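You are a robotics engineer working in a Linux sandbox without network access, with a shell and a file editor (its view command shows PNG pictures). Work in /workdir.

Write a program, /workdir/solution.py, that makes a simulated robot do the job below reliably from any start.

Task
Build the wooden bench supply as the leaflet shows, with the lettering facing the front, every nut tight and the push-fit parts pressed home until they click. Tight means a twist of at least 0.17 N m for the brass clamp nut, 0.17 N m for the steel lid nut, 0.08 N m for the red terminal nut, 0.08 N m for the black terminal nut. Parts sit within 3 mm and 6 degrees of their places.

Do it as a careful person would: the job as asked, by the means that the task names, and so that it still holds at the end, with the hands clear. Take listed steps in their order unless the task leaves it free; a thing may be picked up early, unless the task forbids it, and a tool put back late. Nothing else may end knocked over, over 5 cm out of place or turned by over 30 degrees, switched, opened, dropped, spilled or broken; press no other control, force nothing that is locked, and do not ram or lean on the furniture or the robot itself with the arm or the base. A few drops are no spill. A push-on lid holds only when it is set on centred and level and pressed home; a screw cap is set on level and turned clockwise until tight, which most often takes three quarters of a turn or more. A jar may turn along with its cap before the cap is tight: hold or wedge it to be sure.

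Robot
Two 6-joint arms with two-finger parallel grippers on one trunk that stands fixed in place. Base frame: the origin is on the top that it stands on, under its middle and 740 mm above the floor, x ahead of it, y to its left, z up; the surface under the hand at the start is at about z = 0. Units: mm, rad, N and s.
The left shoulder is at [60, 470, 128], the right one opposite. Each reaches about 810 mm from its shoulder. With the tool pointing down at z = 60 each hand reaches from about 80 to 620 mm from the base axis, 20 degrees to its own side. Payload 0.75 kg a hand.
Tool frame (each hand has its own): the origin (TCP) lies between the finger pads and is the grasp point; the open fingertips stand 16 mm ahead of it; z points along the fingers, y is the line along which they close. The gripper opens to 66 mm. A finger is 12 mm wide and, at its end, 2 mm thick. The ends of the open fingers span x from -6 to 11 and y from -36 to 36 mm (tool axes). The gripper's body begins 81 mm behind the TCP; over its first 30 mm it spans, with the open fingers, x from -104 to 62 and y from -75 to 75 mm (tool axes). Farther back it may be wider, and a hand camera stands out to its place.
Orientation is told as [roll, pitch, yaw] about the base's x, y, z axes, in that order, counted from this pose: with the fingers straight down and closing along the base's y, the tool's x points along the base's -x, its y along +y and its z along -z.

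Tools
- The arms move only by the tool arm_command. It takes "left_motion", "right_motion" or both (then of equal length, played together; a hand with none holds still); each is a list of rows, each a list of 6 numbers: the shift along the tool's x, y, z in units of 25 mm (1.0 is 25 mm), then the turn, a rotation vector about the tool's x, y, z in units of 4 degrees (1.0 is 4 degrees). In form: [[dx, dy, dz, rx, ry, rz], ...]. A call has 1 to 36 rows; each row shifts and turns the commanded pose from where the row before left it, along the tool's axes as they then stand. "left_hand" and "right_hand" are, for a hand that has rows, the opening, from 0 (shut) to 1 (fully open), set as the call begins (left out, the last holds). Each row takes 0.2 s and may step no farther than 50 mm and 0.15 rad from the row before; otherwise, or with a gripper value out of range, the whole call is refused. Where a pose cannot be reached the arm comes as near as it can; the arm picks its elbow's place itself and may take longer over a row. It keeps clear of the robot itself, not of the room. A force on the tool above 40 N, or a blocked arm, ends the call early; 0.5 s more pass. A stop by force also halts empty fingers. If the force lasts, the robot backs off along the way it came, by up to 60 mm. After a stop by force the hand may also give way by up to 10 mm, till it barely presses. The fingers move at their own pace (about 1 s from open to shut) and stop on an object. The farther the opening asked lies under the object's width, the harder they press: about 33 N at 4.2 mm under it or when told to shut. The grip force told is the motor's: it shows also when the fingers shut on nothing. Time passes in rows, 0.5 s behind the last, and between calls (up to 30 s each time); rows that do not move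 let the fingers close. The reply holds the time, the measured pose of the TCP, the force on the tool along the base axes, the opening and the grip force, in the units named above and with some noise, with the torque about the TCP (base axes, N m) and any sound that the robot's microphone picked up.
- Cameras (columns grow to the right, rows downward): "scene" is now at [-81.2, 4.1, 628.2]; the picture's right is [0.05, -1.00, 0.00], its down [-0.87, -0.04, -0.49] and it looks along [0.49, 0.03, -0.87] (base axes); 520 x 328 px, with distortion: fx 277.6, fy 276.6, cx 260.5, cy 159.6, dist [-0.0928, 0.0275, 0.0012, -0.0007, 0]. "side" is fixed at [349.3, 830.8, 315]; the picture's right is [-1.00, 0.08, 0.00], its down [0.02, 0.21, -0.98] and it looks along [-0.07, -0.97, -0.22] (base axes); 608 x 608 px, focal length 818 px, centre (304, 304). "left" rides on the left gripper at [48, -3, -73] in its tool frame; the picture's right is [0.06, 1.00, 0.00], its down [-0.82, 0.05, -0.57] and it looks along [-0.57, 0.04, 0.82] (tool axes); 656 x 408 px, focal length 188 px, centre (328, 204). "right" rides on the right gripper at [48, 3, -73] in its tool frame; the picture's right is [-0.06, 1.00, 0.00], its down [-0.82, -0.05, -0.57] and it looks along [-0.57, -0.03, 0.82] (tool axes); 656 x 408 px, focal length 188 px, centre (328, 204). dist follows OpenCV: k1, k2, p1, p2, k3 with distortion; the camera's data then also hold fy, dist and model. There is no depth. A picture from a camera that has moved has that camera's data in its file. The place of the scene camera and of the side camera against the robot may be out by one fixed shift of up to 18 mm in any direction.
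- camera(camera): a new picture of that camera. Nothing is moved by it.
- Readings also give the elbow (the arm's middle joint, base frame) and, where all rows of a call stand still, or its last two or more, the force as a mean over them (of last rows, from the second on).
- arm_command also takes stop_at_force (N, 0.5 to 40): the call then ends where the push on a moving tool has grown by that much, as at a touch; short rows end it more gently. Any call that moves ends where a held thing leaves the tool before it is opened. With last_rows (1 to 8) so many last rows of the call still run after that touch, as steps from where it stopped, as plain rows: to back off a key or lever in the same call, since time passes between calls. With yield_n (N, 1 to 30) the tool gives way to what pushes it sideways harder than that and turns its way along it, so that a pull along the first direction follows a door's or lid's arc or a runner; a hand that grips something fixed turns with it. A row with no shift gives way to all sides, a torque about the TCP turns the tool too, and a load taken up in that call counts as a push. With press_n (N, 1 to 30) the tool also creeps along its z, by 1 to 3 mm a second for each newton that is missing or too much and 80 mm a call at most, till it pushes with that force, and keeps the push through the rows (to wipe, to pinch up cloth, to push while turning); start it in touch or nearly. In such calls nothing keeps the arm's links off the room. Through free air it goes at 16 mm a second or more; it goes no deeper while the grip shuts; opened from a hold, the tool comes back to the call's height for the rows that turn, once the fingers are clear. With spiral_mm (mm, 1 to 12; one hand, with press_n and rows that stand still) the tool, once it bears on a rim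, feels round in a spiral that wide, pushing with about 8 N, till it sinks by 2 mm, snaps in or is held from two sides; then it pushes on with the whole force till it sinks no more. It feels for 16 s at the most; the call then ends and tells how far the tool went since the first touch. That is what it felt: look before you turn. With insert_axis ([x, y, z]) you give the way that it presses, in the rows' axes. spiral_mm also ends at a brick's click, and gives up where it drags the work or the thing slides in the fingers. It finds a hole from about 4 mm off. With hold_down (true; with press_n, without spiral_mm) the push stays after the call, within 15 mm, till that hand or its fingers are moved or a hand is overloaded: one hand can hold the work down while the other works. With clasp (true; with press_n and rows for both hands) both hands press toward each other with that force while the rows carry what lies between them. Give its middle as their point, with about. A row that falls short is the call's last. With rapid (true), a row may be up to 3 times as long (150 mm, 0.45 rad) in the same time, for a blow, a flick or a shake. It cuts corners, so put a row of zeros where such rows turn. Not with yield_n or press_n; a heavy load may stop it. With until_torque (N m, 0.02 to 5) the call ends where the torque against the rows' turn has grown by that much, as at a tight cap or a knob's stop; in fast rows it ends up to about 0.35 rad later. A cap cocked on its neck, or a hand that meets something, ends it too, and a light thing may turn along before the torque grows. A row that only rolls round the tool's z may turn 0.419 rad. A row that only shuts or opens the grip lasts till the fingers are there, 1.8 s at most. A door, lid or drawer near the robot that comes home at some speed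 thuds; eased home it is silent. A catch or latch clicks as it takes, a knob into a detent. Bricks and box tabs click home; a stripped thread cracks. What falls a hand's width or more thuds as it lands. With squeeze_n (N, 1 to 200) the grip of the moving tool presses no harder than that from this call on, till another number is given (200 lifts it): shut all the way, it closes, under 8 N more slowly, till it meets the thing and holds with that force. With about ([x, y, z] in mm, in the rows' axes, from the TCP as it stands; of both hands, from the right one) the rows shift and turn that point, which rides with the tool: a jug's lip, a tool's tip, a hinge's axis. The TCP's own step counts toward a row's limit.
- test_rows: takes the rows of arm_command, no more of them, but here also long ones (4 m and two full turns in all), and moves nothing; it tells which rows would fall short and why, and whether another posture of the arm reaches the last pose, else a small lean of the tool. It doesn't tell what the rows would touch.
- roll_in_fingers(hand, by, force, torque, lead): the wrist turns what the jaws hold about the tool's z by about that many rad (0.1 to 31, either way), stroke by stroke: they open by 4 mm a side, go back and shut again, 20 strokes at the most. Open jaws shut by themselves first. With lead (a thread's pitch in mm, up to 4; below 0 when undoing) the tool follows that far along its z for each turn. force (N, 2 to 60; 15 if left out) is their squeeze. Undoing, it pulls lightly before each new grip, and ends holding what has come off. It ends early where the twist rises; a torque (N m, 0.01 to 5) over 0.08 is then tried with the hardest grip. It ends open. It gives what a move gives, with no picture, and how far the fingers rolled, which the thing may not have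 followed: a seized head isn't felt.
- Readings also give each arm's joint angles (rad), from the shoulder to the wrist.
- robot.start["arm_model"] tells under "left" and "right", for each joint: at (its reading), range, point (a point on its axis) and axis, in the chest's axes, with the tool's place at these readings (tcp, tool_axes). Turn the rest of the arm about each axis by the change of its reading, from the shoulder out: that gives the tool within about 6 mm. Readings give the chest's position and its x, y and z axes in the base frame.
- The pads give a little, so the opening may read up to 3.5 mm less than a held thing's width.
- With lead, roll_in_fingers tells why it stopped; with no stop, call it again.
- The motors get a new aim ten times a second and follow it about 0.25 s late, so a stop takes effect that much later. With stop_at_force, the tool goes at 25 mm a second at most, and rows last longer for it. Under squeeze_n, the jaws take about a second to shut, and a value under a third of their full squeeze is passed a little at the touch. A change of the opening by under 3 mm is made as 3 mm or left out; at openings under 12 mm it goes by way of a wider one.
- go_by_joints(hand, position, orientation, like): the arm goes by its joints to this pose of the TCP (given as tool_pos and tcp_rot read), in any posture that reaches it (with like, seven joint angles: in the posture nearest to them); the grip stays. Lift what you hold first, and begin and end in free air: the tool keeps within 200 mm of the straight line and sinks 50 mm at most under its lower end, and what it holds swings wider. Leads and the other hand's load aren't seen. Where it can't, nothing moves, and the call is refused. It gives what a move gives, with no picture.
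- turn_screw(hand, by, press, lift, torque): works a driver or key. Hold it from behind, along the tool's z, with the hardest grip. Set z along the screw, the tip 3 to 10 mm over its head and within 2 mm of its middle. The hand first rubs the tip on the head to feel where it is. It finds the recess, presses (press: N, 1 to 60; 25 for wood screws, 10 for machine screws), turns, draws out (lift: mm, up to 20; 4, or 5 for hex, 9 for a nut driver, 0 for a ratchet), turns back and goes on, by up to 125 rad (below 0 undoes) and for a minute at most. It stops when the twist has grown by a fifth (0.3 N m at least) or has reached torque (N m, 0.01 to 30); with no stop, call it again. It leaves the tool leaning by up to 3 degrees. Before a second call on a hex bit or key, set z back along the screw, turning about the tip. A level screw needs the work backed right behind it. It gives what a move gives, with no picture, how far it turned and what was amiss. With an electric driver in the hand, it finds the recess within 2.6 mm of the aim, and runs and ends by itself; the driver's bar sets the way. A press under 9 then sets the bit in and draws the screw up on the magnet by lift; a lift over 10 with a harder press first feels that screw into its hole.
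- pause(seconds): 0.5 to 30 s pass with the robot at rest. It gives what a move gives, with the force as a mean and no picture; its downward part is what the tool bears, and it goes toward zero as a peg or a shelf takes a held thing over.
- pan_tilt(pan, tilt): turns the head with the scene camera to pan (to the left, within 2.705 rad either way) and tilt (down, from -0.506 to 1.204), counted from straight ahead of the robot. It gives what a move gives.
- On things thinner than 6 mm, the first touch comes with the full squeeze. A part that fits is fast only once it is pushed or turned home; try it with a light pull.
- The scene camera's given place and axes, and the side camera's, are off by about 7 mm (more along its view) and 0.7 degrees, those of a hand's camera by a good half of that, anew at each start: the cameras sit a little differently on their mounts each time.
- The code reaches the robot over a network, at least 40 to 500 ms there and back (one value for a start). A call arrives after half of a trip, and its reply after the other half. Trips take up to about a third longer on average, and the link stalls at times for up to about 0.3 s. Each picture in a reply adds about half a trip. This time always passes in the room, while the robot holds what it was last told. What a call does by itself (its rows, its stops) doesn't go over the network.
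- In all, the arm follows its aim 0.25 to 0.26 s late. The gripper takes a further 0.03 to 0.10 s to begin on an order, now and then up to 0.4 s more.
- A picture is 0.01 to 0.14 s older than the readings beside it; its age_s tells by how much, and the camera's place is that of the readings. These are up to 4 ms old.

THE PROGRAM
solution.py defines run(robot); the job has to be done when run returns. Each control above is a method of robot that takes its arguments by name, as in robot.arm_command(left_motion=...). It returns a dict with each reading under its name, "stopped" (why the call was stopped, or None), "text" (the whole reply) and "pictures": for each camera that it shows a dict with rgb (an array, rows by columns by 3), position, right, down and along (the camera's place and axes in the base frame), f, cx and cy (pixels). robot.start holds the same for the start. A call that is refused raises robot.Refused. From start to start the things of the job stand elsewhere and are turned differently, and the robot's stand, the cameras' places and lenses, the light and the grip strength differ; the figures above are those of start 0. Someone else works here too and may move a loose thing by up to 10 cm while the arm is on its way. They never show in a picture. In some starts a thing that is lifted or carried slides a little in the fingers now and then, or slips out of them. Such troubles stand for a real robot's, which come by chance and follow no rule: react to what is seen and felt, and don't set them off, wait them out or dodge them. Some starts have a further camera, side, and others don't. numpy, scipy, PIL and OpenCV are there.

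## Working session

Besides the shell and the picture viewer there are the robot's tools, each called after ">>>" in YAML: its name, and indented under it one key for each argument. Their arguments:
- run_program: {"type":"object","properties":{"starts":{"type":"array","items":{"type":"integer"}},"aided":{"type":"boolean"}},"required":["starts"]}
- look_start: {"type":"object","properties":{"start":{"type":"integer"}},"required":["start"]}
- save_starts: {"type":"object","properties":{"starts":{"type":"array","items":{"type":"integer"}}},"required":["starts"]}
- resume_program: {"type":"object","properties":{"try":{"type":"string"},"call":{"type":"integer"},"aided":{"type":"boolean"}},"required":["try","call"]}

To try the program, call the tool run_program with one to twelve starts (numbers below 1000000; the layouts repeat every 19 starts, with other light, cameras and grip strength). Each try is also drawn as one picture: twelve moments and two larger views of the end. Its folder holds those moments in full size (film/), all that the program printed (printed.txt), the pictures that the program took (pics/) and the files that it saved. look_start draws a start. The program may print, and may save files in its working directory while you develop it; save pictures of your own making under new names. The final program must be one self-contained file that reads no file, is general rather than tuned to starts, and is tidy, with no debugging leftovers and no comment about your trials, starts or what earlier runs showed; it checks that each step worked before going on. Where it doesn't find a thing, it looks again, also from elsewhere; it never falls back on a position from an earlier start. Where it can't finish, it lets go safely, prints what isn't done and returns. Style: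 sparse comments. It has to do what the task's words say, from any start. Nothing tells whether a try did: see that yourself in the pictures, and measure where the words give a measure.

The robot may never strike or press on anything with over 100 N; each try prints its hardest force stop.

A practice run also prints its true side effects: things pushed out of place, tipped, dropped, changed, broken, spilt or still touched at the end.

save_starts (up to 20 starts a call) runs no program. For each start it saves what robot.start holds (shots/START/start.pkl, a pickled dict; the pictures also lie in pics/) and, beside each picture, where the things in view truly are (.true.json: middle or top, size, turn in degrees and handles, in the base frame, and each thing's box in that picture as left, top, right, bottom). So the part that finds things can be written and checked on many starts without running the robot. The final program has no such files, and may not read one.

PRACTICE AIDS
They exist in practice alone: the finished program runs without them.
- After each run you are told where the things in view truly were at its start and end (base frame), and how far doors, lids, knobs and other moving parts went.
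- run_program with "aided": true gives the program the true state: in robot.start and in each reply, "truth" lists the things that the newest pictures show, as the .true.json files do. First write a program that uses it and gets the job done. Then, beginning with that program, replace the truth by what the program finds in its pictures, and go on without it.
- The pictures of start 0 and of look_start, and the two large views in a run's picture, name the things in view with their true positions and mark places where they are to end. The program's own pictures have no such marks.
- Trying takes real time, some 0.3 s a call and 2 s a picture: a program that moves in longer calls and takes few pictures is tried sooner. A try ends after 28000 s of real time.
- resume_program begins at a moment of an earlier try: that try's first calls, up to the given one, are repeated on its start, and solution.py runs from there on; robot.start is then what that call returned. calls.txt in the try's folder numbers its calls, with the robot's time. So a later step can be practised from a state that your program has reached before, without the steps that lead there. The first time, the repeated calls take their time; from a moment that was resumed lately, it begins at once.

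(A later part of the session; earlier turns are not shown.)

```bash
cd /workdir; cat src/i_kit.py src/j_world.py src/k_plan.py
```

```text
# ---------------------------------------------------------------- the parts and their places

ROUND = [rot(Z * a * DEG) @ Y for a in range(0, 180, 15)]
ANY_TURN = range(0, 360, 15)


class Thing:
    """A shape with a pose that rides on a parent: another thing, an arm, or none for the table."""

    def __init__(self, name, solids, pinches=(), rests=(np.eye(4),)):
        self.name, self.shape = name, Shape(solids, matt=name == 'transformer')
        self.pinches, self.rests, self.way = pinches, [self.grounded(T) for T in rests], 'set'
        self.parent, self.local, self.turns, self.done = None, None, (0,), False

    @property
    def pose(self):
        return self.local if self.parent is None else self.parent.pose @ self.local

    @pose.setter
    def pose(self, T):
        self.local = T if self.parent is None else inv(self.parent.pose) @ T

    @property
    def middle(self):
        return apply(self.pose, self.shape.middle)

    @property
    def top(self):
        return apply(self.pose, self.shape.corners)[:, 2].max()

    def grounded(self, T):
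        """The pose of like tilt in which the thing lies on the table, over the origin."""
        return shift(*-apply(T, self.shape.middle)[:2], -apply(T, self.shape.corners)[:, 2].min()) @ T

    def attach(self, parent, local=None):
        self.local = (self.pose if parent is None else inv(parent.pose) @ self.pose) if local is None else local
        self.parent = parent


class Part(Thing):
    """A part with its seat on a host.

    way: how it is fixed; entry: how far above the seat it first meets the host; lead: how much deeper it is surely in;
    turns: the turns that fit; drop: how far above the seat the fingers must let go.
    A pinch is (point, closing axes, width); the low ones leave the top free for the other hand.
    """

    def __init__(self, name, solids, host, seat, way, entry, lead, pinches, turns=(0,), low=(), torque=0.0, drop=0.0, **more):
        super().__init__(name, solids, pinches, **more)
        self.host, self.seat, self.way, self.entry, self.lead = host, shift(*seat), way, entry, lead
        self.turns, self.turn, self.low, self.torque, self.drop = turns, 0, low, torque, drop


def round_part(name, solids, host, seat, way, entry, lead, height, **more):
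    width = 2 * max(norm(s.low[:, :2], axis=1).mean() for s in solids) - 0.2
    return Part(name, solids, host, seat, way, entry, lead, [((0, 0, height), ROUND, width)], ANY_TURN, **more)


def kit():
    """The case and its parts, in the leaflet's order."""
    case = Thing('case', case_solids(), [((70.5 * k, y, 62), [X], 9) for y in (0, -30, 25) for k in SIDES])
    board = Part('board', board_solids(), case, (0, -36, 22.6), 'set', 6, 3, [((0, -11, 8), [X], 9.6), ((0, -11, 10), [Y], 15.4)])
    lid = Part('lid', lid_solids(), case, (0, 0, 76), 'set', 20, 5, [((x, 34.5, 22), [Y], 11.5) for x in (0, -10, 10)])
    edge = dict(pinches=[((x, 0, 50), [Y], 3) for x in (0, -20, 20)], low=[((x, 0, 48), [Y], 3) for x in (-45, 45)], rests=())
    upright = np.eye(4)
    parts = [
        round_part('transformer', transformer_solids(), case, (0, 42, 13), 'set', 44, 5, 20),
        round_part('disc', disc_solids(), case, (0, 42, 43), 'set', 14, 4, 3, drop=3.5),
        round_part('brass nut', nut_solids(11.65, 4.3, 16, BRASS), case, (0, 42, 47), 'screw', 10, 2.5, 10.5, torque=0.17),
        board,
        Part('heat sink', sink_solids(), board, (24, 0, 0), 'push', 5, 1.5, [((0, 2, 23), [X], 32)],
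             low=[((0, 1, 6), [X], 32)], rests=[spin(X, 103)]),
        Part('capacitor', capacitor_solids(), board, (-22, 0, 0), 'push', 5, 1.5, [((0, 0, 23), ROUND, 22)],
             low=[((0, 0, 6), ROUND, 22)], rests=[spin(X, 90)]),
        Part('back panel', [box(-69.5, 69.5, -1.5, 1.5, 0, 60, BLACK)], case, (0, 79, 12), 'set', 60, 5, turns=(0, 180), **edge),
        Part('front panel', [box(-69.5, 69.5, -1.5, 1.5, 0, 60, CREAM)], case, (0, -79, 12), 'set', 60, 5, **edge),
        lid,
        *(round_part('lid nut', nut_solids(10.68, 4, 15, STEEL), lid, (54 * k, 62, 0), 'screw', 16.3, 2.5, 10, torque=0.17)
          for k in SIDES),
        Part('voltmeter', voltmeter_solids(), lid, (-35.65, -12, 0), 'push', 14, 4, [((0, 0, 6), [Y], 29.8), ((0, 0, 6), [X], 48.6)]),
        Part('outlet', plug_solids((11.8, 8, 8), (9.9, 6, 12), BLUE), lid, (8, -12, 0), 'push', 12, 4,
             [((0, 0, 6), [Y], 16), ((0, 0, 6), [X], 23.6)], (0, 180), [((0, 0, -8), [X], 19.8)], rests=[spin(X, 79), upright]),
        Part('switch', switch_solids(), lid, (43.85, -12, 0), 'push', 12, 4, [((0, 0, 6), [X], 16), ((0, 0, 6), [Y], 22)],
             low=[((0, 0, -8), [Y], 19)], rests=[spin(Y, -82), upright]),
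        round_part('red nut', nut_solids(7.5, 0.1, 13, RED), lid, (-48, -58, 3.8), 'screw', 10, 2.5, 9, torque=0.08),
        round_part('black nut', nut_solids(7.5, 0.1, 13, BLACK), lid, (-8, -58, 3.8), 'screw', 10, 2.5, 9, torque=0.08),
        round_part('knob', [rod(0, 0, 10.85, 0, 17, WHITE)], lid, (44, -58, 2), 'push', 11.5, 2.5, 11)]
    return case, parts
# ---------------------------------------------------------------- clearance and paths

MARGIN = 14.0


@functools.lru_cache(None)
def hand_points(gap):
    """Points on the gripper, and the berth that each one needs."""
    points = np.r_[fingers(gap).skin(3.0), gripper_body().skin(9.0)]
    return points, 0.4 + 0.04 * (16.5 - points[:, 2])


class World:
    """What is known of the things on the table."""

    def __init__(self):
        self.case, self.parts = kit()
        self.rack, self.stand = Thing('rack', rack_solids()), Thing('stand', stand_solids())
        self.stand.pose = np.eye(4)
        self.things = [self.case, *self.parts, self.rack, self.stand]

    def placed(self, *without):
        """(shape, pose) of every thing whose place is known and that no hand holds."""
        return [(t.shape, t.pose) for t in self.things
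                if t.local is not None and t not in without and not isinstance(t.parent, Arm)]

    @staticmethod
    def rooms(points, berth, obstacles):
        """The spare room between some points and the table and each obstacle."""
        middle = (points.min(0) + points.max(0)) / 2
        reach = norm(points - middle, axis=1).max() + 28
        return np.array([(points[:, 2] - berth).min()] + [
            (shape.distance(apply(inv(T), points), 28.0) - berth).min()
            for shape, T in obstacles if norm(apply(T, shape.middle) - middle) < reach + shape.radius])

    def hand_rooms(self, T, gap, obstacles, held=None):
        points, berth = hand_points(round(gap))
        if held:
            skin = apply(held.local, held.shape.skin(5.0))
            points, berth = np.r_[points, skin], np.r_[berth, np.full(len(skin), 2.0)]
        return self.rooms(apply(T, points), berth, obstacles)

    def room(self, arm, T, obstacles):
        return self.hand_rooms(T, arm.gap, obstacles, arm.held).min()

    def route(self, arm, goal):
        """Poses that lead an arm to the goal clear of everything; near the ends it may be as close as they are."""
        obstacles, start = self.placed(), arm.pose
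        ends = [(T[:3, 3], self.room(arm, T, obstacles)) for T in (start, goal)]
        best, most = [], -np.inf
        for rise in (None, 0, 35, 70, 110, 160):
            level = max(start[2, 3], goal[2, 3]) + (rise or 0)
            via = [] if rise is None else [within_reach(arm.hand, raised(T, level - T[2, 3]))
                                           for T in (start, goal) if level > T[2, 3] + 1]
            if all(slack(arm.hand, T) > -0.1 for T in via):
                spare = np.inf
                for T in (forward(arm.hand, q) for q in arm.joint_path(via + [goal], 14.0)):
                    needed = min(MARGIN, *(r - 1.5 + 0.5 * norm(T[:2, 3] - p[:2]) for p, r in ends))
                    spare = min(spare, self.room(arm, T, obstacles) - needed)
                    if spare < min(most, 0):
                        break
                if spare > most:
                    best, most = via, spare
                if spare >= 0:
                    break
        return best + [goal]
# ---------------------------------------------------------------- choosing grips

LEANS = (0, 7, -7, 14, -14, 21, -21, 28, -28, 35, -35, 42, -42)
SPARE, ROLL = 13, 2.8


class Grip:
    """A way to hold a part: the tool's pose in the part's frame, the width held, and a cost."""

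    def __init__(self, point, axis, approach, width, cost, pad):
        R = np.c_[np.cross(axis, approach), axis, approach]
        self.point, self.width, self.cost = point, width, cost
        self.pose = frame(point - R @ (pad, 0, 12), R)
        self.opening = min(width + SPARE, 66)


def grips(part, pinches, down=-Z, leans=LEANS):
    """Grips that come from the direction down, in the part's frame, leaning about their closing axis."""
    pad = 0.0 if part.way == 'screw' else 2.0
    found = []
    for rank, (point, axes, width) in enumerate(pinches):
        for axis in (sign * a for a in axes for sign in SIDES if abs(a @ down) < 0.35):
            straight = unit(down - (down @ axis) * axis)
            found += [Grip(np.array(point, float), axis, rot(axis * a * DEG) @ straight, width,
                           0.7 * rank + 0.1 * abs(a) + 3 * abs(axis @ down), pad) for a in leans]
    return found


@functools.lru_cache(None)
def seat_grips(part):
    return grips(part, part.pinches, leans=(0,) if part.way == 'screw' else LEANS[:-2])


def reach_cost(hand, T, rise=25, roll=0.0):
    """What it costs an arm to work at a pose and above it; infinite out of reach."""
    least = min(slack(hand, T), slack(hand, raised(T, rise)))
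    return np.inf if least < 0 else 10 * max(0.15 - least, 0) + 0.2 * abs(joints(hand, T)[5] - roll)


def cheapest(options, more):
    """The option of least cost among (cost, ...), where more(option) adds a slow part to the cost."""
    best, least = None, np.inf
    for option in sorted(options, key=lambda o: o[0]):
        if option[0] >= least:
            break
        cost = option[0] + more(*option[1:])
        if cost < least:
            best, least = option[1:], cost
    return least, best


def few(options, more, count):
    """For each arm, the first few of some (cost, arm, ...) whose slow cost is finite, with that cost added."""
    found = []
    for option in sorted(options, key=lambda o: o[0]):
        if option[0] < np.inf and sum(f[1] is option[1] for f in found) < count:
            found += [(option[0] + cost, *option[1:]) for cost in [more(*option[1:])] if cost < np.inf]
    return found


def backed(T, mm):
    return T @ shift(z=-mm)


class Planner:
    def __init__(self, world, arms):
        self.world, self.arms = world, arms

    def crowding(self, part, P, grip, opening):
        """The cost of coming down on a part at pose P with a grip; infinite if the hand would hit something."""
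        obstacles, cost = self.world.placed(part), 0.0
        for rise in (0, 12, 30, 60):
            T = raised(P @ grip.pose, rise)
            rooms = self.world.hand_rooms(T, opening, obstacles)
            if min(rooms.min(), self.world.hand_rooms(T, opening, [(part.shape, P)]).min()) < 0:
                return np.inf
            cost = max(cost, 0.06 * (np.maximum(6 - rooms, 0) ** 2).sum())
        return cost

    def pick_cost(self, part, grip, P=None):
        return self.crowding(part, part.pose if P is None else P, grip, grip.opening)

    def seating(self, arm, part, grip):
        """The cost of seating a part held with a grip, and the best turn."""
        roll = -ROLL * SIDE[arm.hand] * (part.way == 'screw')
        seats = {turn: raised(part.host.pose @ part.seat @ spin(Z, turn), part.drop) for turn in part.turns}
        options = [(reach_cost(arm.hand, S @ grip.pose, part.entry + 12, roll), turn) for turn, S in seats.items()]
        return cheapest(options, lambda turn: self.crowding(part, seats[turn], grip, grip.width + 9))

    def direct(self, part):
        """The best (arm, grip) that takes a part from where it stands straight to its seat."""
        if tilt_of(part.pose[:3, 2]) > 30:
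            return np.inf, None
        options = [(grip.cost + reach_cost(arm.hand, part.pose @ grip.pose), arm, grip) for arm in self.arms for grip in seat_grips(part)]

        def more(arm, grip):
            cost = self.seating(arm, part, grip)[0]
            return cost + self.pick_cost(part, grip) if cost < np.inf else cost
        return cheapest(options, more)

    def finals(self, part, count=4):
        """Some good (cost, arm, grip) for seating a part."""
        options = [(g.cost, arm, g) for arm in self.arms for g in seat_grips(part)]
        if part.turns is ANY_TURN:
            options = [o for o in options if abs(o[2].pose[1, 1]) > 0.999]
        return few(options, lambda arm, grip: self.seating(arm, part, grip)[0], count)

    def picks(self, part, P, pinches, count=4):
        """Some good (cost, arm, grip) for lifting a part from pose P."""
        options = [(g.cost + reach_cost(arm.hand, P @ g.pose), arm, g) for arm in self.arms for g in grips(part, pinches, -P[2, :3])]
        return few(options, lambda arm, grip: self.pick_cost(part, grip, P), count)

    def meeting(self, part, giver, given, taken):
        """The cost of passing a part from one grip to another, and the part's pose for it."""
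        least = np.inf
        for (a, gap_a), (b, gap_b) in itertools.permutations(((given, given.opening), (taken, taken.opening))):
            body = [(s, a.pose) for s in (fingers(round(a.width)), gripper_body())]
            for back, gap in ((0, b.width), (0, gap_b), (12, gap_b), (35, gap_b)):
                points, berth = hand_points(round(gap))
                points = apply(backed(b.pose, back), points)
                least = min(least, *((s.distance(apply(inv(T), points)) - 2 * berth + 0.8).min() for s, T in body))
        if least < 0.5:
            return np.inf, None
        taker, = [arm for arm in self.arms if arm is not giver]
        across, down = unit(given.pose[:3, 2] - taken.pose[:3, 2]), unit(given.pose[:3, 2] + taken.pose[:3, 2])
        level = np.c_[Y * SIDE[giver.hand], -Z, -X * SIDE[giver.hand]] @ np.c_[across, down, np.cross(across, down)].T
        poses = [shift(x, 0, 215) @ spin(Z, a) @ spin(Y, b) @ frame(R=level) for x in (170, 240) for a in (0, -25, 25) for b in (0, -25, 25)]
        costs = [reach_cost(giver.hand, H @ given.pose) + reach_cost(taker.hand, H @ taken.pose) for H in poses]
        return min(costs) + 0.3 * max(5 - least, 0) ** 2, poses[np.argmin(costs)]

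    def handover(self, part, P=None, finals=None):
        """The best (giver, its grip, the taker's grip, meeting pose) for a part that lies in pose P."""
        finals = finals or self.finals(part, 8)
        picks = self.picks(part, part.pose if P is None else P, part.low, 14)
        options = [(a + b, giver, given, taken) for a, giver, given in picks for b, taker, taken in finals if taker is not giver]
        cost, best = cheapest(options, lambda *option: self.meeting(part, *option)[0])
        return cost, best and (*best, self.meeting(part, *best)[1])

    def spots(self, part):
        """Places on the table with room around a part."""
        grid = np.mgrid[90:430:20, -420:421:20, 10:11].reshape(3, -1).T.astype(float)
        room = np.min([shape.distance(apply(inv(T), grid), 150.0) for shape, T in self.world.placed(part)], 0) - part.shape.radius
        room = np.minimum(room, 45) - 0.2 * np.maximum(norm(grid[:, None] - [shoulder(h) for h in SIDE], axis=2).min(1) - 480, 0)
        found = []
        for k in np.argsort(-room + 0.03 * np.abs(grid[:, 1])):
            if room[k] > 14 and len(found) < 24 and all(norm(grid[k] - p) > 45 for _, p in found):
                found.append((0.08 * (45 - room[k]), grid[k]))
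        return [(cost, shift(*p[:2])) for cost, p in found]

    def staging(self, part, aside=False):
        """The best (arm, grip, pose) for laying a part down where it can be taken for its seat, or just aside."""
        rest = min(part.rests, key=lambda R: tilt_of(R[2, :3], part.pose[2, :3]))
        if tilt_of(rest[:3, 2]) > 30:
            rest = part.grounded(part.pose)
        if aside:
            then = []
        elif tilt_of(rest[:3, 2]) < 30:
            then = self.finals(part)
        else:
            takers = {taker for _, taker, _ in self.finals(part, 1)}
            then = [(g.cost, arm, g) for arm in self.arms if takers - {arm} for g in grips(part, part.low, -rest[2, :3], (0,))[:4]]
        picks, options = self.picks(part, part.pose, [*part.pinches, *part.low]), []
        for (cost, spot), yaw in itertools.product(self.spots(part), range(0, 360, 30)):
            Q = spot @ spin(Z, yaw) @ rest
            first, second = (min(((c + reach_cost(arm.hand, Q @ g.pose), arm, g) for c, arm, g in among), key=lambda o: o[0],
                                 default=(0 if aside and among is then else np.inf, None, None)) for among in (picks, then))
            options.append((cost + first[0] + second[0], *first[1:], Q, second[2]))
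        cost, best = cheapest(options, lambda arm, grip, Q, after: sum(self.pick_cost(part, g, Q) for g in (grip, after) if g))
        return cost, best and best[:3]

    def strain(self, C):
        """How far the seats still to be reached lie beyond the arms' easy reach, with the case at pose C."""
        total = 0.0
        for part in self.world.parts:
            if part.way == 'screw' and not part.done:
                seat = C @ (np.eye(4) if part.host is self.world.case else part.host.seat) @ part.seat
                wrist = seat[:3, 3] + Z * (HAND + part.entry + 35)
                total += max(min(norm(wrist - shoulder(hand)) for hand in SIDE) - 578, 0)
        return total

    def case_move(self):
        """(arm, grip, pose) for sliding the case within reach, or None if that gains nothing."""
        case = self.world.case
        if self.strain(case.pose) < 8:
            return None
        loose = [(t.shape, t.pose) for t in self.world.things if t.local is not None and t.parent is None and t is not case]
        rim = case.shape.skin(6.0)
        rim = np.r_[rim, rim[rim[:, 2] < 5] * (1, 1, 0) + Z * 8][(np.abs(np.r_[rim, rim[rim[:, 2] < 5]][:, :2]) > (74, 84)).any(1)]
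        steps = [np.array([x, y, 0, 0, 0, a * DEG]) for x in range(-42, 15, 7) for y in range(-42, 43, 7) for a in (0, -8, 8, -16, 16)]
        options = [(self.strain(nudge(case.pose, d)) + 0.05 * norm(d[:3]) + 8 * abs(d[5]), d) for d in steps if norm(d[:3]) < 45]

        def room(T):
            return min(shape.distance(apply(inv(P) @ T, rim)).min() for shape, P in loose)

        needed = min(room(case.pose) - 0.5, 7)
        cost, best = cheapest(options, lambda d: 0 if all(room(nudge(case.pose, d * k)) > needed for k in (1, 0.66, 0.33)) else np.inf)
        if cost > self.strain(case.pose) - 3:
            return None
        goal = nudge(case.pose, best[0])
        picks = [(c + reach_cost(arm.hand, goal @ g.pose), arm, g) for c, arm, g in self.picks(case, case.pose, case.pinches)]
        cost, best = cheapest(picks, lambda arm, grip: self.pick_cost(case, grip, goal))
        return best and (*best, goal)
```

```bash
cd /workdir; cat src/m_job.py; cat xdev.py xskill.py e4.py res.sh build.py plan_all.py
```

```text
# ---------------------------------------------------------------- handling parts

PROBES = [(0, 0), (0, 0), (1.5, 0), (-1.5, 0), (0, 1.5), (0, -1.5)]
PITCH, STROKES = 1.0, 24


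class Hands:
    """Looking at parts, taking them and letting them go."""

    def __init__(self, robot):
        self.link, self.world = Link(robot), World()
        self.arms = [Arm(self.link, hand) for hand in SIDE]
        self.planner = Planner(self.world, self.arms)

    def other(self, arm):
        return self.arms[1 - self.arms.index(arm)]

    def go(self, arm, goal):
        if not arm.move(*self.world.route(arm, goal)):
            raise Trouble(f'the {arm.hand} arm was stopped on its way')

    def park(self, arm):
        if norm(gap6(arm.pose, home(arm.hand))[:3]) > 30:
            self.go(arm, home(arm.hand))

    def look_around(self, arm, T, rise, count=1):
        """Views from beside a working pose, and a last one from straight above it."""
        views, obstacles = [], self.world.placed()
        flat = lean(T[:3, 2], -Z) @ T[:3, :3]
        for more, aside in itertools.product((15, 45, 80), ((-40, 45), (-40, -45), (-55, 0), (-25, 70), (-25, -70), (55, 0))):
            eye = frame(T[:3, 3] + flat[:, :2] @ aside + Z * (rise + more), T)
            if len(views) < count and slack(arm.hand, eye) > 0 and self.world.room(arm, eye, obstacles) > MARGIN:
                self.go(arm, eye)
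                views.append(arm.look())
        self.go(arm, within_reach(arm.hand, raised(T, rise)))
        return views + [arm.look()]

    def fit(self, thing, views, prior, anchor, guess=None, spans=(8, 4, 2)):
        others = [(s, T) for s, T in self.world.placed(thing)
                  if norm(apply(T, s.middle) - anchor[:3, 3]) < s.radius + thing.shape.radius + 80]
        return Fit(thing.shape, views, anchor if guess is None else guess, prior, others, spans, anchor)

    def measure(self, part, views):
        """Refines the pose of a loose part."""
        prior = belief((6, 6, 2), (1.5, 1.5, 0.1 if part.turns is ANY_TURN else 8))
        guesses = [shift(*d) @ part.pose for d in (0 * Z, 5 * X, -5 * X, 5 * Y, -5 * Y)]
        fit = max((self.fit(part, views, prior, part.pose, g) for g in guesses), key=lambda f: f.score)
        part.pose = fit.pose
        return fit

    def track(self, host, views, mm=3.0):
        """Moves the case, with all that is on it, to where the views show one of its members."""
        case = self.world.case
        member = inv(case.pose) @ host.pose
        level = shift(*case.pose[:2, 3]) @ spin(Z, heading(case.pose[:3, 0])) @ member
        fit = self.fit(host, views, belief((mm, mm, 1.5), (0.5, 0.5, mm / 1.5)), level, host.pose, (6, 3, 2))
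        pivot = shift(*views[-1].tool[:3, 3])
        for reach, turn in ((7, 7), (16, 14), (28, 22)):
            if fit.score > 0.27:
                break
            guesses = [shift(*rot(Z * k * np.pi / 3) @ X * reach) @ level for k in range(6)]
            guesses += [pivot @ spin(Z, turn * k) @ inv(pivot) @ level for k in SIDES]
            prior = belief((20, 20, 1.5), (0.5, 0.5, 15))
            fit = max(fit, *(self.fit(host, views, prior, g, g, (16, 10, 6, 3, 2)) for g in guesses), key=lambda f: f.score)
        if fit.score < 0.18:
            raise Trouble(f'the {host.name} is not where it was')
        case.pose = fit.pose @ inv(member)
        return fit

    def clear_height(self, arm, part, T):
        """How far above a working pose the open hand is clear of everything."""
        top = apply(part.pose, part.shape.corners)[:, 2].max() - apply(T, (0, 0, 16.5))[2]
        obstacles = self.world.placed()
        return next((h for h in top + np.arange(20, 80, 10) if self.world.room(arm, raised(T, h), obstacles) > 7), top + 80)

    def pick(self, arm, part, grip):
        T = part.pose @ grip.pose
        top = apply(part.pose, part.shape.corners)[:, 2].max() - apply(T, (0, 0, 16.5))[2]
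        arm.grip(grip.opening)
        arm.line(raised(T, max(top + 5, 9)), 6.0)
        arm.line(raised(T, 8), 4.0)
        arm.close_in(T, within=0.6, tries=4)
        self.clasp(arm, part, grip)
        arm.line(raised(arm.pose, 25), 5.0)

    def clasp(self, arm, part, grip):
        """Shuts the fingers, which centre the part between them."""
        gap = arm.grip(0)
        if not grip.width - 4.5 < gap < grip.width + 2.5:
            arm.grip(grip.opening)
            raise Trouble(f'the {part.name} did not come between the fingers')
        arm.held, arm.width = part, grip.width
        part.attach(arm)
        point = apply(part.local, grip.point)
        squared = frame(point * (1, 0, 1), lean(part.local[:3, :3] @ grip.pose[:3, 1], Y))
        part.local = squared @ shift(*-point) @ part.local

    def check_hold(self, arm, view):
        """Refines how a part lies in the fingers."""
        part = arm.held
        fit = Fit(part.shape, [view], view.tool @ part.local, belief((1.5, 0.25, 0.8), (0.6, 2.5, 0.6), view.tool))
        part.local = inv(view.tool) @ fit.pose
        return fit

    def let_go(self, arm, parent=None, local=None):
        part = arm.held
        part.attach(parent, local)
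        arm.relax()
        arm.grip(arm.width + 9)
        arm.held = None
        arm.line(raised(arm.pose, 30), 6.0)


class Assembly(Hands):
    """Bringing a held part onto its seat and fixing it there."""

    def observe(self, arm, mm=1.5):
        part, view = arm.held, arm.look()
        self.check_hold(arm, view)
        view.hide([(fingers(view.gap), view.tool), (part.shape, view.tool @ part.local)])
        self.track(part.host, [view], mm)

    def seat_pose(self, arm):
        """The tool's pose at which the held part sits on its seat."""
        part = arm.held
        return part.host.pose @ part.seat @ spin(Z, part.turn) @ inv(part.local)

    def height(self, part):
        return (inv(part.host.pose @ part.seat) @ part.pose)[2, 3]

    def present(self, arm, grip):
        part = arm.held
        part.turn, = self.planner.seating(arm, part, grip)[1]
        views = self.look_around(arm, self.seat_pose(arm), part.entry + 16)
        self.check_hold(arm, views[-1])
        for view in views:
            view.hide([(fingers(view.gap), view.tool), (part.shape, view.tool @ part.local)])
        self.track(part.host, views)

    def engage(self, arm, entry, depth):
        """Feels the held part past an edge at some height over its seat, until it is this much deeper."""
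        part = arm.held
        for k, probe in enumerate(PROBES):
            if self.height(part) > entry + 12:
                arm.line(raised(self.seat_pose(arm), entry + 9), 4.0)
            arm.close_in(shift(*probe, entry) @ self.seat_pose(arm), part.local[:3, 3], 3.0, 0.6, 4)
            for newtons, wiggle in ((2, 0), (4, 0), (5, 1.2), (7, 2.2)):
                arm.dip(np.clip(self.height(part) - entry + depth, 1, 9), newtons, wiggle)
                if self.height(part) < entry - depth:
                    break
            self.observe(arm)
            if self.height(part) < entry - depth:
                return
            arm.dip(-5)
        raise Trouble(f'the {part.name} would not go in')

    def lower(self, arm, height=0.0):
        part = arm.held
        if self.height(part) > height + 8:
            arm.line(raised(self.seat_pose(arm), height + 3), 3.0, free=False)
        for newtons, wiggle in ((2, 0), (5, 0), (6, 1.2), (9, 2)):
            if self.height(part) > height + 1.0:
                arm.dip(min(self.height(part) - height, 5), newtons, wiggle)
        return self.height(part)

    def nut_height(self, arm, nut):
        """Looks at a nut that stands free on its stud."""
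        view = arm.look()
        self.track(nut.host, [view], 2.0)
        guesses = [raised(nut.pose, dz) for dz in (0, 2, -2)]
        fits = [self.fit(nut, [view], belief((0.4, 0.4, 2.5), 0.3), nut.pose, g, (4, 2)) for g in guesses]
        height = (inv(nut.host.pose @ nut.seat) @ max(fits, key=lambda f: f.score).pose)[2, 3]
        nut.local = raised(nut.seat, max(height, 0))
        return height

    def screw(self, arm, grip):
        """Runs an engaged nut down stroke by stroke, until it resists on its seat."""
        nut = arm.held
        height = self.height(nut)
        for _ in range(STROKES):
            start = arm.rolled
            tight = self.stroke(arm, nut, height)
            height -= PITCH * (arm.rolled - start) / (2 * np.pi)
            nut.attach(nut.host, raised(nut.seat, max(height, 0)))
            arm.relax()
            arm.held = None
            arm.roll(-ROLL, gap=grip.width + 8)
            height = self.nut_height(arm, nut)
            if height < 1.2 and tight:
                return
            self.regrip(arm, nut, grip)
        raise Trouble(f'the {nut.name} did not come tight')

    def regrip(self, arm, nut, grip):
        T = nut.pose @ grip.pose
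        T = T @ spin(Z, heading(T[:3, :3].T @ arm.pose[:3, 0]))
        if norm(gap6(arm.pose @ shift(z=12), T @ shift(z=12))[:3] * (1, 1, 0.5)) > 0.9:
            arm.close_in(T, within=0.5, tries=3)
        arm.held = nut
        nut.attach(arm)

    def stroke(self, arm, nut, height):
        """Turns a nut, slowly where it may meet its seat; tells whether it bore its torque with a margin."""
        limit = {'until_torque': 1.1 * nut.torque + 0.03}
        quick = min(arm.rolled + (height - 0.7) / PITCH * 2 * np.pi, ROLL)
        arm.dip(0.5, 5, gap=0)
        free = arm.roll(max(quick, arm.rolled), 0.2, **limit)
        while free and arm.rolled < ROLL - 0.1:
            free = arm.roll(min(arm.rolled + 2, ROLL), 0.06, **limit)
        if not free and 'torque' in self.link.reply['stopped']:
            arm.dip(0, 7)
            return arm.roll(arm.rolled + 0.14, 0.05)
        return False
np.set_printoptions(precision=1,suppress=True,linewidth=200)
import pickle,os,re,time
NAMES={'transformer':'ring transformer','disc':'steel clamp disc','brass nut':'brass clamp nut','board':'green regulator board','heat sink':'finned heat sink','capacitor':'blue smoothing capacitor','back panel':'black back panel','front panel':'cream front panel','lid':'plywood supply lid','lid nut':'steel lid nut','voltmeter':'black panel voltmeter','outlet':'blue charging outlet','switch':'red rocker switch','knob':'white voltage knob','case':'plywood supply case'}
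def pack(v,tag):
    return dict(tag=tag,h=v.arm.hand,png=cv2.imencode('.png',np.clip(v.rgb/v.arm.gains,0,255).round().astype(np.uint8))[1],gains=v.arm.gains,pose=v.pose,tool=v.tool,gap=v.gap,f=v.f,centre=v.centre)
def g6(A,B): return gap6(A,B)*[1,1,1,1/DEG,1/DEG,1/DEG]
class Spy:
    def __init__(s,robot,n=0): s.r,s.n,s.start,s.Refused,s.truth,s.log=robot,n,robot.start,robot.Refused,robot.start.get('truth',[]),open('log.txt','w');s.rec=open('rec.pkl','wb')
    def __getattr__(s,k):
        def f(**a):
            s.n+=1;r=getattr(s.r,k)(**a)
            if k!='camera': pickle.dump((s.n,k,a,{x:y for x,y in r.items() if x not in('pictures','truth','text')}),s.rec);s.rec.flush()
            if r.get('truth'):
                s.truth=r['truth']
                for t in s.truth:
                    if 'case' in t['name']:
                        c=np.r_[t['centre'][:2],t['yaw']]
                        if 'c' in vars(s) and abs(c-s.c).max()>1.5: print('   ! case moved',c-s.c,'by call',s.n)
                        if 'c' not in vars(s) or abs(c-s.c).max()>1.5: s.c=c
            if k!='camera': s.log.write(f"#{s.n} {k} { {x:(len(y) if x.endswith('motion') else y) for x,y in a.items()} }\n{r['text']}\n");s.log.flush()
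            return r
        return f
def extra(r): return ' | '.join(l for l in r['text'].split('\n') if not re.match(r'(time_s|left[_ ]|right[_ ]|chest|head pan)',l))
def note(*a):
    with open('notes.txt','a') as f: print(*a,file=f)
SHOTS=[0]
def shot(name,views,items,size=330):
    ims=[]
    for view in views:
        uvs=[view.project(apply(T,Outline(view,s,T,(),1.5).points)) for s,T in items]
        u=uvs[0] if len(uvs[0]) else np.array([[0,0],view.size]);c=(u.min(0)+u.max(0))/2;r=max((u.max(0)-u.min(0)).max()/2+14,30);k=size/2/r
        im=cv2.warpAffine(np.clip(view.rgb[...,::-1],0,255).astype(np.uint8),np.array([[-k,0,size/2+c[0]*k],[0,-k,size/2+c[1]*k]]),(size,size),flags=cv2.INTER_CUBIC)
        for j,uv in enumerate(uvs):
            for p in np.rint((c-uv)*k+size/2).astype(int):
                if 0<=p.min() and p.max()<size: im[p[1],p[0]]=[(0,255,255),(255,0,255),(255,255,0)][j%3]
        for col,w in(((0,0,0),3),((255,255,255),1)): cv2.putText(im,name,(3,14),0,.45,col,w)
        ims.append(im)
    SHOTS[0]+=1;os.makedirs('o',exist_ok=True);cv2.imwrite(f'o/{SHOTS[0]:03d}_{name.split()[0]}.png',np.hstack(ims))
def save(job,tag):
    ids={id(t):k for k,t in enumerate(job.world.things+job.arms)}
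    pickle.dump(dict(n=job.link.robot.n,arms=[{k:v for k,v in vars(a).items() if k not in('link','held')} for a in job.arms],held=[ids.get(id(a.held)) for a in job.arms],
        things=[(t.local,ids.get(id(t.parent)),getattr(t,'done',0)) for t in job.world.things],turns=[getattr(t,'turn',0) for t in job.world.things]),open(f'ck_{tag}.pkl','wb'));print('ck',tag,job.link.robot.n)
def restore(robot,path):
    d=pickle.load(open(path,'rb'));spy=Spy(robot,d['n']);spy.start=dict(robot.start,pictures={h:spy.camera(camera=h)['pictures'][h] for h in SIDE})
    if 'left_tool_pos' not in spy.start: spy.start=dict(spy.pause(seconds=.5),pictures=spy.start['pictures'])
    job=Assembly(spy);allt=job.world.things+job.arms
    for a,v,h in zip(job.arms,d['arms'],d['held']): vars(a).update(v);a.held=None if h is None else allt[h]
    for t,(l,p,done) in zip(job.world.things,d['things']): t.local,t.parent,t.done=l,None if p is None else allt[p],done
    for t,u in zip(job.world.things,d.get('turns',[])): t.turn=u
    return job
def tpose(t): return shift(*t['centre'][:2])@spin(Z,t['yaw'])
def from_truth(job,tr):
    W=job.world;tr=list(tr)
    for p in W.parts:
        t=next((t for t in tr if t['name']==NAMES.get(p.name)),None)
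        if t is None: continue
        tr.remove(t);T=tpose(t)@shift(z=t['foot_top_z'][0])
        p.pose=T@{'board':shift(z=1.6),'lid':shift(z=7),'voltmeter':shift(z=14),'heat sink':shift(z=9)@spin(X,103)@shift(z=-12.5),'capacitor':shift(0,12.5,11)@spin(X,90),
          'switch':shift(z=7.7)@spin(Y,-82),'outlet':shift(0,-2,7.8)@spin(X,79)}.get(p.name,np.eye(4))
        if p.name=='front panel': W.rack.pose=tpose(t)
def true_in_case(job,name):
    r=job.link.robot;r.camera(camera='scene');c=[t for t in r.truth if t['name']==NAMES['case']][0]
    return [(apply(inv(tpose(c)),t['centre']).round(1).tolist(),'yaw',round(wrap(t['yaw']-c['yaw'])),'tilt',t['tilt'],t['foot_top_z']) for t in r.truth if t['name']==NAMES[name]],c['centre'][:2],c['yaw']
def begin(robot):
    if os.path.exists('/workdir/resume.txt'): return restore(robot,open('/workdir/resume.txt').read().strip())
    job=Assembly(Spy(robot));W=job.world
    W.case.pose,V=calibrate(job.link,job.arms,W.case.shape)
    for a in job.arms: a.gains=a.gains*white_balance([v for v in V if v.arm is a])
    from_truth(job,robot.start['truth']);save(job,'cal');return job
def part(job,name,k=0): return [p for p in job.world.parts if p.name==name][k]
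def hook(cls,name,after,before=lambda *a,**k:None):
    f=getattr(cls,name)
    def g(*a,**k):
        b=before(*a,**k);r=f(*a,**k);after(r,b,*a,**k);return r
    setattr(cls,name,g)
def perr(p): return g6(np.eye(4),inv(p.host.pose@p.seat@spin(Z,getattr(p,'turn',0)))@p.pose)
def _m(F,P0,job,p,V,*a,**k): shot(p.name+' pick %.2f'%F.score,V,[(p.shape,p.pose)]);print(f' measure {p.name} {F.score:.2f}',g6(P0,p.pose))
hook(Hands,'measure',_m,lambda job,p,*a,**k:p.pose)
def _t(F,P0,job,p,V,*a,**k): shot(p.name+' host %.2f'%F.score,V,[(p.shape,p.pose)]);note(f'   track {p.name} {F.score:.2f}',g6(P0,p.pose))
hook(Hands,'track',_t,lambda job,p,*a,**k:p.pose)
def _h(F,L,job,arm,v): p=arm.held;shot(p.name+' held %.2f'%F.score,[v],[(p.shape,v.tool@p.local)]);note(f'   hold {F.score:.2f}',g6(L,p.local))
hook(Hands,'check_hold',_h,lambda job,arm,v:arm.held.local)
def _c(e,n,arm,*a,**k):
    if arm.held: print(f'  #{arm.link.robot.n} close_in({arm.link.robot.n-n})',perr(arm.held))
hook(Arm,'close_in',_c,lambda arm,*a,**k:arm.link.robot.n)
hook(Arm,'dip',lambda r,b,arm,mm,*a,**k:arm.held and mm>0.5 and print('     dip %.1f'%mm,*a,perr(arm.held)[:3],arm.get('ft_force').round(),extra(arm.link.reply)))
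hook(Assembly,'observe',lambda r,b,job,arm,*a,**k:print('     seen',perr(arm.held)))
def fetch(job,p):
    cost,(arm,grip)=job.planner.direct(p);job.park(job.other(arm));arm.grip(66)
    T=p.pose@grip.pose;print(p.name,arm.hand,'cost %.1f'%cost);job.measure(p,job.look_around(arm,T,job.clear_height(arm,p,T)))
    job.pick(arm,p,grip);job.check_hold(arm,arm.look());print('  gap',arm.get('finger_gap'),'vs plan',g6(inv(grip.pose),p.local))
    return arm,grip
def state(job,arm,p,tag): print('  ',tag,perr(p),'F',arm.get('ft_force'),'M',arm.get('wrist_torque')*100,arm.get('finger_gap'),extra(job.link.reply))
hook(Arm,'roll',lambda r,b,arm,to,*a,**k:(note if r and to*to>.9*ROLL**2 else print)('     roll %.2f lag %.3f tw %.2f'%(arm.rolled,SIDE[arm.hand]*arm.aim[5]-arm.rolled,arm.twist),perr(arm.held)[:3] if arm.held else '',arm.get('ft_force').round(),arm.get('finger_gap'),extra(arm.link.reply)[:50]))
hook(Assembly,'nut_height',lambda r,b,job,arm,p:print('   nut at %.1f'%r,[t['foot_top_z'] for t in job.link.robot.truth if t['name']==NAMES.get(p.name)]))
def run(robot):
    job=begin(robot);l,r=job.arms;p=part(job,'brass nut');arm=r
    job.screw(arm,seat_grips(p)[0]);arm.line(raised(arm.pose,30),6.0);print(true_in_case(job,'brass nut'));save(job,'brass')
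    S=[]
    for pl in((150,40,0,0),(150,10,20,0),(150,45,-25,0),(170,20,0,0)):
        T=eye_pose('right',apply(job.world.case.pose,(0,-36,20)),*pl)
        if job.world.room(arm,T,job.world.placed())>8: job.go(arm,T);S.append(pack(arm.look(),'stand'))
    pickle.dump(S,open('views.pkl','wb'))
    for n,stages in(('board',((6,3),)),('back panel',((60,5),)),('front panel',((60,5),)),('lid',((20,5),))):
        p=part(job,n)
        try:
            arm,grip=fetch(job,p);job.present(arm,grip);save(job,n[:5].strip()+'_over')
            for s in stages: job.engage(arm,*s)
        except Exception as e: print(repr(e));print(true_in_case(job,n));return
        print('lower',job.lower(arm));job.let_go(arm,p.host,p.seat);print(true_in_case(job,n));save(job,n[:5].strip())
#!/bin/bash
# res.sh run tag script : resume from a checkpoint
cd /workdir; p=$(ls -d runs/$1* | tail -1); echo /workdir/$p/ck_$2.pkl > resume.txt; python3 build.py xdev.py xskill.py $3
python3 -c "
import pickle;print('$p'[5:],pickle.load(open('$p/ck_$2.pkl','rb'))['n'])"
import glob,sys
def source(upto='z'):
    return '\n\n'.join(open(f).read() for f in sorted(glob.glob('/workdir/src/*.py')) if f.split('/')[-1][0]<=upto)
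if __name__=='__main__':
    open('/workdir/solution.py','w').write('\n\n'.join([source()]+[open(f).read() for f in sys.argv[1:]]))
from data import *
import sys,types
exec(open('xdev.py').read())
class A:
    def __init__(s,h): s.hand=h
def world(st):
    W=World();tr={}
    for f in sorted(glob.glob(f'shots/{st}/pics/*.true.json')):
        for t in json.load(open(f))['things']: tr[(t['name'],tuple(t['centre']))]=t
    tr=list(tr.values());W.case.pose=tpose([t for t in tr if 'case' in t['name']][0]);from_truth(types.SimpleNamespace(world=W),tr);return W
if __name__=='__main__':
  for st in map(int,sys.argv[1:]):
    W=world(st);P=Planner(W,[A(h) for h in SIDE]);out=[];t0=time.time()
    m=P.case_move();out.append('strain %.0f'%P.strain(W.case.pose))
    if m: out.append('-> %.0f %s'%(P.strain(m[2]),g6(W.case.pose,m[2])[[0,1,5]].round()));W.case.pose=m[2]
    for p in W.parts:
        if p.local is None: 
            if 'nut' not in p.name or 'lid' in p.name: out.append(p.name+':?')
        else:
            s=''
            for k in range(2):
                c,b=P.direct(p)
                if b: s+='%s%.0f'%(b[0].hand[0],c);break
                if p.low:
                    c,b=P.handover(p)
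                    if b: s+='H%s%.0f'%(b[0].hand[0],c);break
                c,b=P.staging(p) if p.rests else (0,None)
                if not b: s+='FAIL';break
                s+='S%s%.0f'%(b[0].hand[0],c);p.pose=b[2]
            out.append(p.name[:4]+':'+s)
        p.attach(p.host,p.seat);p.done=True
    print(st,' '.join(out),'%.0fs'%(time.time()-t0),flush=True)
```

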